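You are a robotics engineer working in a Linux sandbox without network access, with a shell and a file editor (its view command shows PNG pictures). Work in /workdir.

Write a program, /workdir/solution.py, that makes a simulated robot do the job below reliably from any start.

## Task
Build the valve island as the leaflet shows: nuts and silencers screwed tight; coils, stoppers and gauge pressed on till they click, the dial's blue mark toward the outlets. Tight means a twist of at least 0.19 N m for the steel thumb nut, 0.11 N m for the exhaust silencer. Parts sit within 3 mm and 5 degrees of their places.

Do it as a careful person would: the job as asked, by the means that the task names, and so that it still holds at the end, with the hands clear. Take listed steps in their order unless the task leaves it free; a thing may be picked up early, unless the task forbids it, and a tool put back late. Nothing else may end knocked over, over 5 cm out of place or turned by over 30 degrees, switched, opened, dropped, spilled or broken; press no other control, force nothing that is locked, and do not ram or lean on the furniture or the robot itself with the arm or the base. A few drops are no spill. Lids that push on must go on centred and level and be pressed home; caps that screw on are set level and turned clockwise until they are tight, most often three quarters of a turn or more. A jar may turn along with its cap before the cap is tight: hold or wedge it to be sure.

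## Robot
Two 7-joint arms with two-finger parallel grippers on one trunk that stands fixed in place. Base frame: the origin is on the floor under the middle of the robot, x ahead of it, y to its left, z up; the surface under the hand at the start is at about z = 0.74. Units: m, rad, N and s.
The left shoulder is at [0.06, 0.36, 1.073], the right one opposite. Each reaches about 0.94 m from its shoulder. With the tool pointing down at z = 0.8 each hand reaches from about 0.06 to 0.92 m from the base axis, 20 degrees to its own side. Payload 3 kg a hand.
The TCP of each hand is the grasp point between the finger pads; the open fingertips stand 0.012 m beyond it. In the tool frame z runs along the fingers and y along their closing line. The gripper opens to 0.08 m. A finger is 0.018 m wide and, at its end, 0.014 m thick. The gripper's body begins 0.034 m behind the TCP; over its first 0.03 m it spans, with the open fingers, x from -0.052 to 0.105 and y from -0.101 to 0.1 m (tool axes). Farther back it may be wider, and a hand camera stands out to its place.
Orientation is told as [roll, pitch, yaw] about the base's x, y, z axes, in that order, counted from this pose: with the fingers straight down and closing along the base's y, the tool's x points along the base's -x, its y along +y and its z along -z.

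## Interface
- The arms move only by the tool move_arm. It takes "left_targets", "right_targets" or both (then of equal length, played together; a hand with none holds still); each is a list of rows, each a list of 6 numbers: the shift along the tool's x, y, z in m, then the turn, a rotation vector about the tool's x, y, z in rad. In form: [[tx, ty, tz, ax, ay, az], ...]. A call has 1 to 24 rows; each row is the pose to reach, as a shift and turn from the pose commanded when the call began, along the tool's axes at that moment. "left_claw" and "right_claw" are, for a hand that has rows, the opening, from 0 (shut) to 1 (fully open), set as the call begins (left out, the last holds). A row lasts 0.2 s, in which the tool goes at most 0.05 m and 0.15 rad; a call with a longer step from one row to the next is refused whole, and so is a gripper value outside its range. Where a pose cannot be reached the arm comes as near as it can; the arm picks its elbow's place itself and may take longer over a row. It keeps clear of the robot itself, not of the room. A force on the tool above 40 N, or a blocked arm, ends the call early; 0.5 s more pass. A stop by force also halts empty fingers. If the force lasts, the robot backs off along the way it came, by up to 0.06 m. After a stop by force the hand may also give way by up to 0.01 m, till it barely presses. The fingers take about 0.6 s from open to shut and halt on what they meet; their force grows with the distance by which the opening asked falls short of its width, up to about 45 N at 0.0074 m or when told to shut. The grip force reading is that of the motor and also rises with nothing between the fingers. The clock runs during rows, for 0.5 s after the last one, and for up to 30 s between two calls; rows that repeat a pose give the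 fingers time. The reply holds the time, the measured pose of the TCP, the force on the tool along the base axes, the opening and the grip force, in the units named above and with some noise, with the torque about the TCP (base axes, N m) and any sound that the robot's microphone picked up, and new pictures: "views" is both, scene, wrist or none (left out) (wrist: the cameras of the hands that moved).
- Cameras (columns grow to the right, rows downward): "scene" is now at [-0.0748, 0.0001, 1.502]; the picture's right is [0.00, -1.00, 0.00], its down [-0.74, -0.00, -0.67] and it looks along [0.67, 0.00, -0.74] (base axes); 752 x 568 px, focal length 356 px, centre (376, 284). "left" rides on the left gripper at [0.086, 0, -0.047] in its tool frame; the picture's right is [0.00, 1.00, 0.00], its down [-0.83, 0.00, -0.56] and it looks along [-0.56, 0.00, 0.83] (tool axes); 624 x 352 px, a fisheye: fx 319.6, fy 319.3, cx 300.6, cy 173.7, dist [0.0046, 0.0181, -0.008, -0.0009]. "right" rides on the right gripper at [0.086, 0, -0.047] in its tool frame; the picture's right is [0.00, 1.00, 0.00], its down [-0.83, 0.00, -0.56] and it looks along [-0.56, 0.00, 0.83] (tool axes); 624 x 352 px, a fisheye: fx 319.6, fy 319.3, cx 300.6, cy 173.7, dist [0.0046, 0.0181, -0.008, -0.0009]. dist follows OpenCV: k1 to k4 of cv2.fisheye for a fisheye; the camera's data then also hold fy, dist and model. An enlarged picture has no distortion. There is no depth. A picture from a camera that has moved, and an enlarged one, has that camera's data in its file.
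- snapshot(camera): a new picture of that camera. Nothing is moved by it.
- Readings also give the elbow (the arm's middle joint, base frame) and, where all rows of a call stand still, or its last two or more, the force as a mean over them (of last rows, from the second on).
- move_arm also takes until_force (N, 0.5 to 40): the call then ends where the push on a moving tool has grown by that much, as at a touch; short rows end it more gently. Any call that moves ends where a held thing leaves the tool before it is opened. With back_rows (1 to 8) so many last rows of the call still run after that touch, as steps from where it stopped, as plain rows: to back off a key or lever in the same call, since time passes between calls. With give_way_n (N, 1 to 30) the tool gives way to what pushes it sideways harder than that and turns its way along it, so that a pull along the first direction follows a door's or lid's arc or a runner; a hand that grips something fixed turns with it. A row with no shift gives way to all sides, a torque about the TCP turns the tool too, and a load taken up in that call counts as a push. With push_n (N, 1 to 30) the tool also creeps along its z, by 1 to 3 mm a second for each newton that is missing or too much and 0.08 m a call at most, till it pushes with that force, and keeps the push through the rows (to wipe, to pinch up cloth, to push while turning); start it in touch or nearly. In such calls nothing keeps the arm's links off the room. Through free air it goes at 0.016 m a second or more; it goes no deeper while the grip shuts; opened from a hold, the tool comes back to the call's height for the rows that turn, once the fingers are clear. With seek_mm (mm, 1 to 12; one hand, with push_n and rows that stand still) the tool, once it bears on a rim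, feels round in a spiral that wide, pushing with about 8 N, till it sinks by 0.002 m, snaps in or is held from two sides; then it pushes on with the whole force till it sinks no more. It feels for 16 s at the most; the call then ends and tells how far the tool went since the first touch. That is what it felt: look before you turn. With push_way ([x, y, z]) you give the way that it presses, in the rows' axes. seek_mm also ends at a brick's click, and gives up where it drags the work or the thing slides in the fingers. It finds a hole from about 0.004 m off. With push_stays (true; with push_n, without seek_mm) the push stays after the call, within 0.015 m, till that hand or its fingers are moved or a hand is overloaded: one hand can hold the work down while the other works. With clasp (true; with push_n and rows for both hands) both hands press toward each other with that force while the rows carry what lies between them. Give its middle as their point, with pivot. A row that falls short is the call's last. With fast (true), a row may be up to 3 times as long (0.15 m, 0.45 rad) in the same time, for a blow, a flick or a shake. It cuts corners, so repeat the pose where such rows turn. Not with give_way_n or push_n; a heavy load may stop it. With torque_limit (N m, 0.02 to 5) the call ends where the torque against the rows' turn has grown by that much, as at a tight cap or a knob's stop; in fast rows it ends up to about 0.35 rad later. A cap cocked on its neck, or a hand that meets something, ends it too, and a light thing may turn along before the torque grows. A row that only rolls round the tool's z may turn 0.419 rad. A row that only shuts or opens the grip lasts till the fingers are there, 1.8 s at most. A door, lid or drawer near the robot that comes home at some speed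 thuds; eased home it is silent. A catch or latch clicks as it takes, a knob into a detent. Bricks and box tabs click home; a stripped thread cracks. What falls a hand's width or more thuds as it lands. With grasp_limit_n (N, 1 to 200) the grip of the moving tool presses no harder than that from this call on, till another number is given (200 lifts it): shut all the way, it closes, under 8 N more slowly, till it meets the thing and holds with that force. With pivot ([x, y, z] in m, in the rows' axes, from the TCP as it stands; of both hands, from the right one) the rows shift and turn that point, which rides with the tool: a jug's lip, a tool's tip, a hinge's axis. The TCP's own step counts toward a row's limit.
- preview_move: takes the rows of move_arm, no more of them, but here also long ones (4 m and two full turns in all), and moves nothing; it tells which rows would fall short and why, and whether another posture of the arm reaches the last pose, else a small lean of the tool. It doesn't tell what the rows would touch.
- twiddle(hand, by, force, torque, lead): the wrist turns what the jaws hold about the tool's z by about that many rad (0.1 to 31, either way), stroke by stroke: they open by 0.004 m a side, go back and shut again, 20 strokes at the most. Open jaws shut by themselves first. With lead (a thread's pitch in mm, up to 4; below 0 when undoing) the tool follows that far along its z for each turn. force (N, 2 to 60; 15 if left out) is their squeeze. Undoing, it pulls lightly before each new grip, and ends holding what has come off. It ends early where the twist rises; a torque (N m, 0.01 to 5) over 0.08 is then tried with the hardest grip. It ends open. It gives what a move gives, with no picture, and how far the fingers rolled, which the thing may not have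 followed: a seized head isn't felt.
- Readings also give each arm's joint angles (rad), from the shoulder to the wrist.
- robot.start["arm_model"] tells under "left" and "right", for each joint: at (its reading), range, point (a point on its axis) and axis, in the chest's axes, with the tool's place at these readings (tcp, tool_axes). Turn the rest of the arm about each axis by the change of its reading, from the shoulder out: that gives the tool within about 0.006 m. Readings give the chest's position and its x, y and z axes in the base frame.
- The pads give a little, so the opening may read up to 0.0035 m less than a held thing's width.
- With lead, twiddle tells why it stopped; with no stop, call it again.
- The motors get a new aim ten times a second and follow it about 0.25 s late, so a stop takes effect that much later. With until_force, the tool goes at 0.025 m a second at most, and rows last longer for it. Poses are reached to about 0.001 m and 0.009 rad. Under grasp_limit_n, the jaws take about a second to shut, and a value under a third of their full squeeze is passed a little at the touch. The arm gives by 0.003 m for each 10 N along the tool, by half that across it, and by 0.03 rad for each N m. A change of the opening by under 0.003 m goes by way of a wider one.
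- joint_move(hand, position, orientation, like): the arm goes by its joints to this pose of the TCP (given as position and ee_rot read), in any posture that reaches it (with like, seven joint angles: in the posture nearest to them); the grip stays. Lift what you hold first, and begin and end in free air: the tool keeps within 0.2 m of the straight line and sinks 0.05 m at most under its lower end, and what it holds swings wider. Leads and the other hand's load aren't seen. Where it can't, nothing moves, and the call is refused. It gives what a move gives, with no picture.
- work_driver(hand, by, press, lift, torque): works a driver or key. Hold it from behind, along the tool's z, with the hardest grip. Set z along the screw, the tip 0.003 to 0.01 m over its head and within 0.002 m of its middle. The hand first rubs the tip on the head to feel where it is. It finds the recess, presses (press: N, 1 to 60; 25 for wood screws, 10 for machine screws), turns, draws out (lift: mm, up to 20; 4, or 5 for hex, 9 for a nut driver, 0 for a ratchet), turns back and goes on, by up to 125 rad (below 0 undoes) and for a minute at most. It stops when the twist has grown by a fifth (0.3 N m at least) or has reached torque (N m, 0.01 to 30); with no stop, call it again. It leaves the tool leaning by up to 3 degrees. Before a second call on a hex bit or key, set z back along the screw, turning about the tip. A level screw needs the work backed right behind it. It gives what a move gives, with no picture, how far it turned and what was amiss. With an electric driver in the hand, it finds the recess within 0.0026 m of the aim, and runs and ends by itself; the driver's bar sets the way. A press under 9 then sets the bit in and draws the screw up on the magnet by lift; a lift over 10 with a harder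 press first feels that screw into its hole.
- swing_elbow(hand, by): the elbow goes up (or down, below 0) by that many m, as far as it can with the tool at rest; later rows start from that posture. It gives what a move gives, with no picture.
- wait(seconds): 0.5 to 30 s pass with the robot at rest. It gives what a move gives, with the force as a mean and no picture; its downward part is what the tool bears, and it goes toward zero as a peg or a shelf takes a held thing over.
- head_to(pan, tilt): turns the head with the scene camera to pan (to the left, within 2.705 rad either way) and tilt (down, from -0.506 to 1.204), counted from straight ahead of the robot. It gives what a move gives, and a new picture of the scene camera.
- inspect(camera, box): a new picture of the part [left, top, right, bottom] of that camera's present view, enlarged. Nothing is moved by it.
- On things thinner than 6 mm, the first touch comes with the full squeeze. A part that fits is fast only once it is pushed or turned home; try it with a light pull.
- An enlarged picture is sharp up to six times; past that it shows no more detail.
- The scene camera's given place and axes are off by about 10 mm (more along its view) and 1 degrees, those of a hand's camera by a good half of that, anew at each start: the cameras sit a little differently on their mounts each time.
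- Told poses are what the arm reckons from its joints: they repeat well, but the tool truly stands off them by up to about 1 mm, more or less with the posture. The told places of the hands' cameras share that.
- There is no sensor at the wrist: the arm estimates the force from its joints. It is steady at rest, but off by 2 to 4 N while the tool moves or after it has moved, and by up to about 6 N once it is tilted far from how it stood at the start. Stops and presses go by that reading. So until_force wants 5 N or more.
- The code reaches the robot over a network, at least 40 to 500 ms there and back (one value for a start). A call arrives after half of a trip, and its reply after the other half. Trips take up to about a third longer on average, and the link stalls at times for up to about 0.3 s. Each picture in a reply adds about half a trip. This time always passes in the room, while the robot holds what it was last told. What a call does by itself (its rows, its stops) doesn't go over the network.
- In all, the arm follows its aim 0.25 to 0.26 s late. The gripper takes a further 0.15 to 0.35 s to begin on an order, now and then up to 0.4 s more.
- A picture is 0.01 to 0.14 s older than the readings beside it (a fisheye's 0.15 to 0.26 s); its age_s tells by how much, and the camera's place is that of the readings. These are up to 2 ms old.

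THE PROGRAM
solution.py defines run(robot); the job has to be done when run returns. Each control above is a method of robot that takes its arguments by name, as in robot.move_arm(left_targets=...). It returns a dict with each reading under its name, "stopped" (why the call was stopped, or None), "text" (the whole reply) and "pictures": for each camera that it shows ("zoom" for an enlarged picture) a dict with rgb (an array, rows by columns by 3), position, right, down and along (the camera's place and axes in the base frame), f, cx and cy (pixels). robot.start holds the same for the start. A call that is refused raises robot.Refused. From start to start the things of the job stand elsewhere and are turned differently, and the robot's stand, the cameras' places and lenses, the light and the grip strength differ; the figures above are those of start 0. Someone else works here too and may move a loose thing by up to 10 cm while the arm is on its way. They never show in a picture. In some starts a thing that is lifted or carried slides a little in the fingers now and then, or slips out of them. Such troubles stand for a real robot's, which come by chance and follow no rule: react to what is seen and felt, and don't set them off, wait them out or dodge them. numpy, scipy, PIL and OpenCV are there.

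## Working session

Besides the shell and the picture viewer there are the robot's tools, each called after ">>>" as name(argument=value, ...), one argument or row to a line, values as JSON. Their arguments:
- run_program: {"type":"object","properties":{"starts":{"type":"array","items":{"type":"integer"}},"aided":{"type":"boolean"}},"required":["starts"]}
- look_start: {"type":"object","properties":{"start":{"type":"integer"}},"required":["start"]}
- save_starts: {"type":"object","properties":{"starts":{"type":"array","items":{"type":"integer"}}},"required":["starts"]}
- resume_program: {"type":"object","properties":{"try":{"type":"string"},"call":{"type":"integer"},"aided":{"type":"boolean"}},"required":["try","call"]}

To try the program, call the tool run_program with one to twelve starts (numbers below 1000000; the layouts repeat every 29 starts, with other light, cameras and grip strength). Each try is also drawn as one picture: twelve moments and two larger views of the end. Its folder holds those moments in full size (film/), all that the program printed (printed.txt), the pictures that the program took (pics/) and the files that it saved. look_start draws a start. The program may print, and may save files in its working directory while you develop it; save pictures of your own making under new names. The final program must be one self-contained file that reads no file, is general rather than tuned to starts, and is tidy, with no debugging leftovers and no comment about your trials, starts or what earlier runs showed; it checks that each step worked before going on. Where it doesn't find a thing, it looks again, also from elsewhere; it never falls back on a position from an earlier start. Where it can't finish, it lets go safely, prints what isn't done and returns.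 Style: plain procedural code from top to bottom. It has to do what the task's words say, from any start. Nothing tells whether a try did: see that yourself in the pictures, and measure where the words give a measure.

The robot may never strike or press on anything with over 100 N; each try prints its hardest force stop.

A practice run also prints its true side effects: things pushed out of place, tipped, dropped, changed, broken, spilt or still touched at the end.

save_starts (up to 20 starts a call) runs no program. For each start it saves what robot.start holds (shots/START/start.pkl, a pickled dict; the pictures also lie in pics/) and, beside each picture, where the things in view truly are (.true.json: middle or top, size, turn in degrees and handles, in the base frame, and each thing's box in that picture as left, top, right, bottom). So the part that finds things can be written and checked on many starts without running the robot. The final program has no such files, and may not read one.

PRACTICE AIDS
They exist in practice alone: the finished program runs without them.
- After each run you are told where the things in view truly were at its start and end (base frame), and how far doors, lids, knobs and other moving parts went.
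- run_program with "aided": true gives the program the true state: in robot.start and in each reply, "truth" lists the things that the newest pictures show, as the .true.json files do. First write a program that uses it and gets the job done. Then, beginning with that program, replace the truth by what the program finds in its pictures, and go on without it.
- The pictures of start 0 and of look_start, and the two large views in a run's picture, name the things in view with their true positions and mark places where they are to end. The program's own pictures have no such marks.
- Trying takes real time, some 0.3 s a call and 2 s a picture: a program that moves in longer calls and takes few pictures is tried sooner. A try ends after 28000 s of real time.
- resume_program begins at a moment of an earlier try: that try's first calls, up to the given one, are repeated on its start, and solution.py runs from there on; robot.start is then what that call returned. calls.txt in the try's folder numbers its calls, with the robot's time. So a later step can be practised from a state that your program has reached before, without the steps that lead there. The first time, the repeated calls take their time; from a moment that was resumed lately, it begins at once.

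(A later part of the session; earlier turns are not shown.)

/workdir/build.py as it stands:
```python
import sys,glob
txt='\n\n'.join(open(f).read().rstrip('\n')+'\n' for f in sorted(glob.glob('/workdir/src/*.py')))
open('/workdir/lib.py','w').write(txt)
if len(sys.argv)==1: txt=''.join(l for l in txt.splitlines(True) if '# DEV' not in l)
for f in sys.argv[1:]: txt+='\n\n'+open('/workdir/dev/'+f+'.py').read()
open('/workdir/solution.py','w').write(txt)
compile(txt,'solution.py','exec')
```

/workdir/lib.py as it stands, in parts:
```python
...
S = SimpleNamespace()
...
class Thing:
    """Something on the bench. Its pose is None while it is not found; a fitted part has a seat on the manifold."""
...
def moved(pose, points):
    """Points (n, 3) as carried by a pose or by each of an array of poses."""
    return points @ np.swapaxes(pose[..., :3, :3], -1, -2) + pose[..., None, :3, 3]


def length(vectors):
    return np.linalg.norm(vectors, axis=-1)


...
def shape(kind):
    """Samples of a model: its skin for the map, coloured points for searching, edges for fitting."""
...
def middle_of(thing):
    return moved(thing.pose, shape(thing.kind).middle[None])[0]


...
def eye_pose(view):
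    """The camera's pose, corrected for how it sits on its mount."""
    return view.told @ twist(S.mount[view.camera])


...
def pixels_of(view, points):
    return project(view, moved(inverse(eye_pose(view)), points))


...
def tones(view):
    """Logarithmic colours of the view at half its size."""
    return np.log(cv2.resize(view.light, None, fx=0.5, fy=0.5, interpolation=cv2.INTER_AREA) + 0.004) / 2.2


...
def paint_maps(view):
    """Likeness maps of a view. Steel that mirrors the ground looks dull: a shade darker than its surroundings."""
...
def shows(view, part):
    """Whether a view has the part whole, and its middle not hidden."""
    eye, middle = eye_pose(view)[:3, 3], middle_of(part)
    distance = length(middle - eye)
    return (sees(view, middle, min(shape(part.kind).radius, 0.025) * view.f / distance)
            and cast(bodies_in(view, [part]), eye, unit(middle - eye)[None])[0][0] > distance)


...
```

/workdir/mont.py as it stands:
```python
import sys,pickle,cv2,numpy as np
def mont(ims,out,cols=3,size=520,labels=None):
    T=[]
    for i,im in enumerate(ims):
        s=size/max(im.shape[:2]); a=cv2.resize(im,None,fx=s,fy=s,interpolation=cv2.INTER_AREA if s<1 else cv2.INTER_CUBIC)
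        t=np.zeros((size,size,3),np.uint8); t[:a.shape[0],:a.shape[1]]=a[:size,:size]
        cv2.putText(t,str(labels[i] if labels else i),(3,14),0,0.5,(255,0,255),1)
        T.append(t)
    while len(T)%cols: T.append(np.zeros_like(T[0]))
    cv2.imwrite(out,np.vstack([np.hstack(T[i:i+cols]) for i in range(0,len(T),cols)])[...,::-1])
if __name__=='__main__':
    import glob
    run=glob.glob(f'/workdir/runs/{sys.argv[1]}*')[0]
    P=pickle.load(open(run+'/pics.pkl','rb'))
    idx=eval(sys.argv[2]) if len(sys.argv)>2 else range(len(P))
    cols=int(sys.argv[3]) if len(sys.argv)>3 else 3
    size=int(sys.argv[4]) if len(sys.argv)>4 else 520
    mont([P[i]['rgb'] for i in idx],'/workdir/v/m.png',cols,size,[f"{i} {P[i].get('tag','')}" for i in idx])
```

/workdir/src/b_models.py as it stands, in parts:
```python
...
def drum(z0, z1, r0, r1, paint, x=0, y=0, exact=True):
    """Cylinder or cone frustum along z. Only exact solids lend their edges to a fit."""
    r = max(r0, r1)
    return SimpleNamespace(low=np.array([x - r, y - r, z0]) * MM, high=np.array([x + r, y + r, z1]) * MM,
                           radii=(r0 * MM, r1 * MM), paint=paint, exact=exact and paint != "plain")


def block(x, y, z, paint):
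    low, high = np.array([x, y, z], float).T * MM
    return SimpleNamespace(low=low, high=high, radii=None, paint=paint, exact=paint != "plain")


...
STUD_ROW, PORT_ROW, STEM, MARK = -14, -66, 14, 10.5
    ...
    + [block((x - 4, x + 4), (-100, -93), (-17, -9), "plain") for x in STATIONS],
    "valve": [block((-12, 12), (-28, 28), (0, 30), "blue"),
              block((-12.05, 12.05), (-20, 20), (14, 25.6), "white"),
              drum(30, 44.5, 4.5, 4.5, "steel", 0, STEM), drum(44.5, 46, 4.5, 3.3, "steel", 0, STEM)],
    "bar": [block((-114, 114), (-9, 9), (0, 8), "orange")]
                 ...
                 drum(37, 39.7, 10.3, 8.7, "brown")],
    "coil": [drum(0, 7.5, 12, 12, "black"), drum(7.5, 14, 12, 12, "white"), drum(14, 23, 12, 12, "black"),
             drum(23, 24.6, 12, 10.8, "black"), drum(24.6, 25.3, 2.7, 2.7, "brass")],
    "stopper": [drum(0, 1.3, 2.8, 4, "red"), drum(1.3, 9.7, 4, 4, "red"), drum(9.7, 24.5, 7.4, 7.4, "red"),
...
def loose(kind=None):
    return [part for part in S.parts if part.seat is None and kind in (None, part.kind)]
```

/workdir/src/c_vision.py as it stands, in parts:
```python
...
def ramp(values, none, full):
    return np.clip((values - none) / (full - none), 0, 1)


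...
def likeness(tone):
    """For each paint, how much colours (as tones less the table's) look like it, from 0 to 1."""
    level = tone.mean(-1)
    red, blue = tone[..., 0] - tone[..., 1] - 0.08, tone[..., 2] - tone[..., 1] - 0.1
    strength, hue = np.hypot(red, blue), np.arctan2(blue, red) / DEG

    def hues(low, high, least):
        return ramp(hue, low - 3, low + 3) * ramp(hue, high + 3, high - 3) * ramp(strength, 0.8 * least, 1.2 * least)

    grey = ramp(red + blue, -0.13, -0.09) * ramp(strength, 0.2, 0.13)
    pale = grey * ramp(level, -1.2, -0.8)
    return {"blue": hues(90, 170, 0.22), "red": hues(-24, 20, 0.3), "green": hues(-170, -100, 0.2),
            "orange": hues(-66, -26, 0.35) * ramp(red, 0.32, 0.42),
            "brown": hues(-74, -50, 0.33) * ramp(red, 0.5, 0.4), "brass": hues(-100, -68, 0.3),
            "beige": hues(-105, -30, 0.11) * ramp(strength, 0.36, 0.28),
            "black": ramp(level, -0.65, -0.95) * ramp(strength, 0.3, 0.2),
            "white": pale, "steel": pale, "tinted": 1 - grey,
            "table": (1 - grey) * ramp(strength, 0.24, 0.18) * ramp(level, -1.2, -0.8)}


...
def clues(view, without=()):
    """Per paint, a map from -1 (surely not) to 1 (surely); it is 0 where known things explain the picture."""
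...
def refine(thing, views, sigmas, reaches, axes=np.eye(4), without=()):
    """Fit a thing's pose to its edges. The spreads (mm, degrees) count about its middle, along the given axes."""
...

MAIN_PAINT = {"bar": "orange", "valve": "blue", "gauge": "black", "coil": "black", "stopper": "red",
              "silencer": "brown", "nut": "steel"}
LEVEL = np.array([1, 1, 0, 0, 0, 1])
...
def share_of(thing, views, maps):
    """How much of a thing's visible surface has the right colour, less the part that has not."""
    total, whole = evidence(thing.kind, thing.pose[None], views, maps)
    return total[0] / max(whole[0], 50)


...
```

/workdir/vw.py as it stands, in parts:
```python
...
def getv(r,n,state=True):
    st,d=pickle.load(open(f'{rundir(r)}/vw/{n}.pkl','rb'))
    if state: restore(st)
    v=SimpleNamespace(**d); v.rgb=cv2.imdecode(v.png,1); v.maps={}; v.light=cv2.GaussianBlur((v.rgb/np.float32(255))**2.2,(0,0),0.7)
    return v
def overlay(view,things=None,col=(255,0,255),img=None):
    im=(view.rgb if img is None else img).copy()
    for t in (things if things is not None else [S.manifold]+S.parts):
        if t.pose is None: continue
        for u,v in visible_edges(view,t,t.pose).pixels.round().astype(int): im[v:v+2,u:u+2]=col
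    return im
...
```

```bash
cd /workdir; python3 - <<'E'
import re
p='src/b_models.py'; s=open(p).read()
s=s.replace('''    "valve": [block((-12, 12), (-28, 28), (0, 30), "blue"),
              block((-12.05, 12.05), (-20, 20), (14, 25.6), "white"),
              drum(30, 44.5, 4.5, 4.5, "steel", 0, STEM), drum(44.5, 46, 4.5, 3.3, "steel", 0, STEM)],''',
'''    "valve": [block((-11.85, 11.85), (-27.8, 27.8), (0, 29.7), "blue"),
              block((-11.9, 11.9), (-20, 20), (13.7, 25.3), "white"),
              drum(29.7, 44.3, 4.5, 4.5, "steel", 0, STEM), drum(44.3, 45.8, 4.5, 3.3, "steel", 0, STEM)],''')
s=s.replace('''drum(23, 24.6, 12, 10.8, "black"), drum(24.6''','''drum(23, 24.6, 12, 10.8, "gloss"), drum(24.6''')
open(p,'w').write(s)
p='src/c_vision.py'; s=open(p).read()
s=s.replace('''    pale = grey * ramp(level, -1.2, -0.8)
''','''    pale = grey * ramp(level, -1.2, -0.8)
    black = ramp(level, -0.65, -0.95) * ramp(strength, 0.3, 0.2)
''')
s=s.replace('''            "black": ramp(level, -0.65, -0.95) * ramp(strength, 0.3, 0.2),
''','''            "black": black, "gloss": np.maximum(black, grey * ramp(level, -0.15, -0.35)),
''')
s=s.replace('"coil": "black", "stopper"','"coil": "gloss", "stopper"')
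open(p,'w').write(s)
E
python3 build.py hooks; cat > t21.py <<'E'
from vw import *
import time
# shares and edges of loose parts in wide wrist views
for r,ns in (('010_start9',(15,17,19,21,23)),('010_start4',(15,17,19,21,23))):
  for n in ns:
    v=getv(r,n)
    if v.camera=='scene': continue
    maps=[clues(v,loose())]; out=[]
    for part in loose():
        if part.pose is not None and shows(v,part):
            t=Thing(part.kind,part.pose); e=refine(t,[v],3*LEVEL,(3,1.5),without=[part]); out.append(f'{part.kind[:3]} {share_of(t,[v],maps):.2f}/{e:.2f}')
    print(r,n,out)
E
python3 t21.py
```

```text
010_start9 15 ['val 0.94/0.78', 'nut 0.87/0.46', 'coi 0.41/0.75', 'sto 0.89/0.82']
010_start9 17 []
010_start9 19 ['val 0.97/0.79', 'coi 0.47/0.72']
010_start9 21 ['val 0.31/0.28', 'nut 0.75/0.61']
010_start9 23 ['val 0.94/0.88', 'coi 0.46/0.69']
010_start4 15 ['val 0.84/0.88', 'val 0.92/0.95', 'coi 0.30/0.68', 'coi 0.61/0.70']
010_start4 17 ['val 0.39/0.62', 'coi 0.41/0.72']
010_start4 19 ['val 0.94/0.96', 'coi 0.60/0.72']
010_start4 21 ['val 0.41/0.49']
010_start4 23 ['val 0.72/0.58']
```

```bash
cd /workdir; cat > t22.py <<'E'
from vw import *
ims=[]
for r,n,kind in eval(sys.argv[1]):
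    v=getv(r,n); maps=paint_maps(v)
    for part in S.parts:
        if part.kind==kind and part.pose is not None and shows(v,part):
            t=Thing(part.kind,part.pose); refine(t,[v],3*LEVEL,(3,1.5),without=[part])
            c=pixels_of(v,middle_of(t)[None])[0].astype(int); h=int(1.3*shape(kind).radius*v.f/length(middle_of(t)-eye_pose(v)[:3,3]))
            sl=np.s_[max(c[1]-h,0):c[1]+h,max(c[0]-h,0):c[0]+h]
            ims.append(cv2.resize(overlay(v,[t])[sl],(240,240)))
            m=np.stack([cv2.resize(maps[p].astype(np.float32),v.rgb.shape[1::-1]) for p in eval(sys.argv[2])],-1)
            ims.append(cv2.resize((m[sl]*255).astype(np.uint8),(240,240)))
            tone=tones(v)-S.white[v.camera]; px=(pixels_of(v,moved(t.pose,np.array([[.007,0,.0246],[-.007,0,.0246],[0,.007,.0246]])))/2).astype(int)
            print(r,n,[tone[y,x].round(2).tolist() for x,y in px])
mont(ims,'/workdir/v/m.png',4,240,['']*len(ims))
E
python3 t22.py "[('010_start9',15,'coil'),('010_start9',23,'coil'),('010_start4',15,'coil'),('010_start4',17,'coil'),('010_start4',19,'coil')]" "['gloss','white','black']"
```

```text
010_start9 15 [[-1.0099999904632568, -1.090000033378601, -0.9900000095367432], [-1.0199999809265137, -1.1200000047683716, -1.0199999809265137], [-1.0099999904632568, -1.0800000429153442, -0.9900000095367432]]
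010_start9 23 [[-0.8399999737739563, -0.9200000166893005, -0.8100000023841858], [-0.8399999737739563, -0.9100000262260437, -0.800000011920929], [-0.8500000238418579, -0.9200000166893005, -0.8100000023841858]]
010_start4 15 [[-1.409999966621399, -1.4600000381469727, -1.3300000429153442], [-1.3899999856948853, -1.440000057220459, -1.350000023841858], [-1.1399999856948853, -1.2000000476837158, -1.1399999856948853]]
010_start4 15 [[-0.8899999856948853, -0.9300000071525574, -0.8299999833106995], [-0.8799999952316284, -0.9399999976158142, -0.8399999737739563], [-0.8899999856948853, -0.949999988079071, -0.8399999737739563]]
010_start4 17 [[-1.0299999713897705, -1.1100000143051147, -1.0199999809265137], [0.17000000178813934, -0.11999999731779099, -0.6399999856948853], [-1.0499999523162842, -1.1200000047683716, -1.0499999523162842]]
010_start4 19 [[-1.3799999952316284, -1.4299999475479126, -1.3200000524520874], [-1.3600000143051147, -1.4299999475479126, -1.309999942779541], [-1.3600000143051147, -1.409999966621399, -1.2899999618530273]]
```

View /workdir/v/m.png

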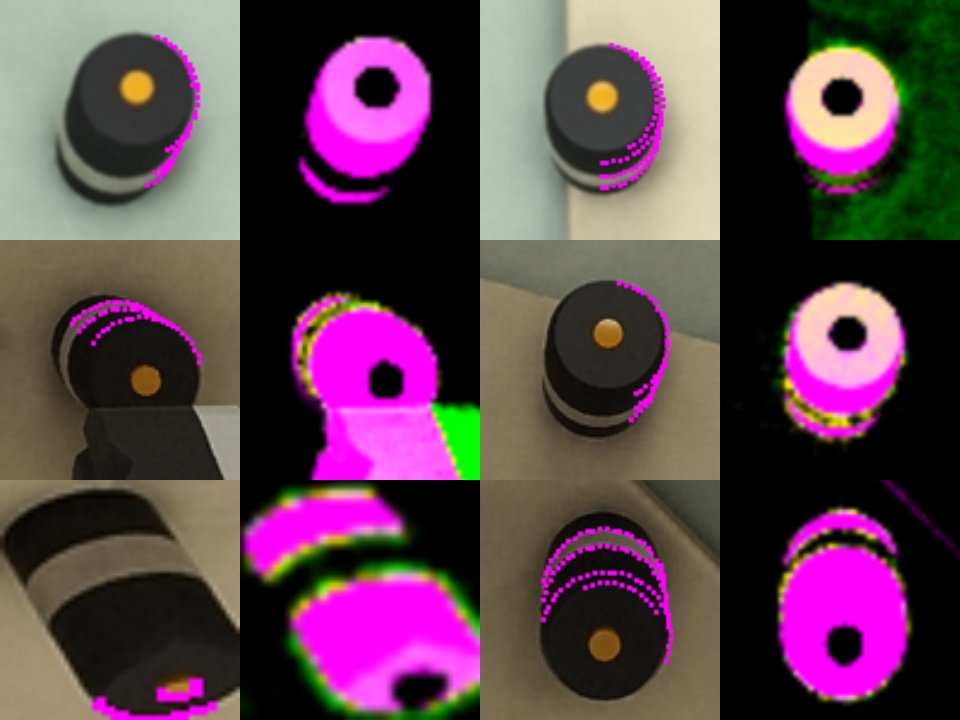

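```bash
cd /workdir; python3 - <<'E'
p='src/b_models.py'; s=open(p).read()
s=s.replace('drum(7.5, 14, 12, 12, "white")','drum(7.5, 14, 12, 12, "band")')
open(p,'w').write(s)
p='src/c_vision.py'; s=open(p).read()
s=s.replace('''            "white": pale, "steel": pale, "tinted": 1 - grey,
''','''            "white": pale, "steel": pale, "tinted": 1 - grey,
            "band": ramp(level, -1.1, -0.8) * ramp(strength, 0.4, 0.3),
''')
open(p,'w').write(s)
E
python3 build.py hooks; python3 t21.py; cat t11.py | head -30; cat dat.py
```

```text
010_start9 15 ['val 0.94/0.78', 'nut 0.87/0.46', 'coi 0.62/0.75', 'sto 0.89/0.82']
010_start9 17 []
010_start9 19 ['val 0.97/0.79', 'coi 0.60/0.72']
010_start9 21 ['val 0.31/0.28', 'nut 0.75/0.61']
010_start9 23 ['val 0.94/0.88', 'coi 0.59/0.69']
010_start4 15 ['val 0.84/0.88', 'val 0.92/0.95', 'coi 0.38/0.66', 'coi 0.71/0.71']
010_start4 17 ['val 0.39/0.62', 'coi 0.71/0.72']
010_start4 19 ['val 0.94/0.96', 'coi 0.76/0.72']
010_start4 21 ['val 0.41/0.49']
010_start4 23 ['val 0.72/0.58']
from dat import *
import time,sys
for n in eval(sys.argv[1]):
    V=load2(n); t0=time.time()
    survey(V[1:4])
    print('start',n,round(time.time()-t0),'s')
    used=set()
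    for p in true_parts(n):
        c=[t for t in S.things if t.kind==p.kind and t.pose is not None and length(middle_of(t)-p.centre)<.02]
        if not c: print('  MISSED',p.kind,p.centre,p.tilt); continue
        t=c[0]; used.add(id(t)); e=(middle_of(t)-p.centre)*1e3; dy=wrapped(heading(t.pose)-heading(p.pose))/DEG if t.kind in('valve','bar') and p.tilt<45 else 0
        if t.kind=='bar': dy=(dy+90)%180-90
        f=[f for k,f in S.finds if f.pose is t.pose][0]
        if length(e)>5 or abs(tilt(t.pose)/DEG-p.tilt)>4 or abs(dy)>4 or f.share+f.edges<1.15: print('  ',p.kind,p.centre,e.round(1),'tilt',p.tilt,round(tilt(t.pose)/DEG),'dyaw',round(dy),f.way,'%.2f %.2f'%(f.share,f.edges))
    for t in S.things[4:]:
        if t.pose is None and t.kind=='gauge': print('  no gauge')
        if t.pose is not None and id(t) not in used:
            f=[f for k,f in S.finds if f.pose is t.pose][0]; print('   extra',t.kind,middle_of(t).round(3),f.way,'%.2f %.2f'%(f.share,f.edges))
    rej=[(k,f.way[:3],round(float(f.share),2),round(float(f.edges),2)) for k,f in S.finds if not any(t.kind==k and t.pose is not None and length(middle_of(t)-moved(f.pose,shape(k).middle[None])[0])<.02 for t in S.things) and f.share+f.edges>.7]
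    if rej: print('   rejected',rej)
    pickle.dump({k:v for k,v in vars(S).items() if k not in('last','finds')},open(f'v/su{n}.pkl','wb'))
import pickle,glob,json,numpy as np
import lib
from lib import *
np.set_printoptions(precision=3,suppress=True,linewidth=200)
RUNS={int(p.split('start')[-1]):p for p in sorted(glob.glob('/workdir/runs/00[89]_start*'))}
def load(n):
    st,views=pickle.load(open((RUNS[n] if isinstance(n,int) else n)+'/views.pkl','rb'))
    vars(S).clear(); vars(S).update(st)
    for v in views:
        v.maps={}; v.light=cv2.GaussianBlur((v.rgb/np.float32(255))**2.2,(0,0),0.7)
    return views
def overlay(view,things=None,zoom=1,col=(255,0,255),dot=1):
    im=cv2.resize(view.rgb,None,fx=zoom,fy=zoom,interpolation=cv2.INTER_CUBIC) if zoom!=1 else view.rgb.copy()
    for t in (things if things is not None else S.things):
        if t.pose is None: continue
        e=visible_edges(view,t,t.pose)
        for u,v in ((e.pixels+0.5)*zoom-0.5).round().astype(int): im[v:v+dot,u:u+dot]=col
    return im
def truth(n):
    return json.load(open(glob.glob(f'/workdir/shots/{n}/**/*scene*.true.json',recursive=True)[0]))


KIND={'solenoid valve':'valve','clamp bar':'bar','valve coil':'coil','steel thumb nut':'nut','exhaust silencer':'silencer','blanking stopper':'stopper'}
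def true_parts(n):
    out=[]
    for t in truth(n)['things']:
        if t['name'] in KIND:
            k=KIND[t['name']]
            out.append(SimpleNamespace(kind=k,tilt=t['tilt'],centre=np.array(t['centre']),seat=None,pose=shift(*t['centre'][:2],t['foot_top_z'][0])@turn(z=t['yaw']*DEG)))
    return out
def load2(n):
    V=load(n); vars(S).update(pickle.load(open(f'/workdir/v/st{n}.pkl','rb')))
    S.things=[Thing(t.kind,t.pose) for t in S.things]; S.manifold,S.leaflet,*S.mats=S.things
    S.parts=[Thing(k) for k,c in COUNT.items() for _ in range(c)]; S.things+=S.parts; S.mirages=[]
    return V
COUNT=dict(bar=1,valve=4,gauge=1,coil=4,stopper=2,silencer=2,nut=2)
def load3(n):
    V=load(n); vars(S).update(pickle.load(open(f'/workdir/v/su{n}.pkl','rb'))); return V
def crop(view,point,radius,things=None,size=330,img=None):
    px=pixels_of(view,np.array([point]))[0]; r=radius*view.f/length(point-eye_pose(view)[:3,3]); k=size/2/r
    M=np.array([[k,0,size/2-k*px[0]],[0,k,size/2-k*px[1]]])
    im=cv2.warpAffine(view.rgb if img is None else img,M,(size,size),flags=cv2.INTER_CUBIC)
    for t in things or []:
        for p in visible_edges(view,t,t.pose).pixels:
            cv2.circle(im,tuple((M@np.r_[p,1]).round().astype(int).tolist()),1,(255,0,255),-1)
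    return im
```

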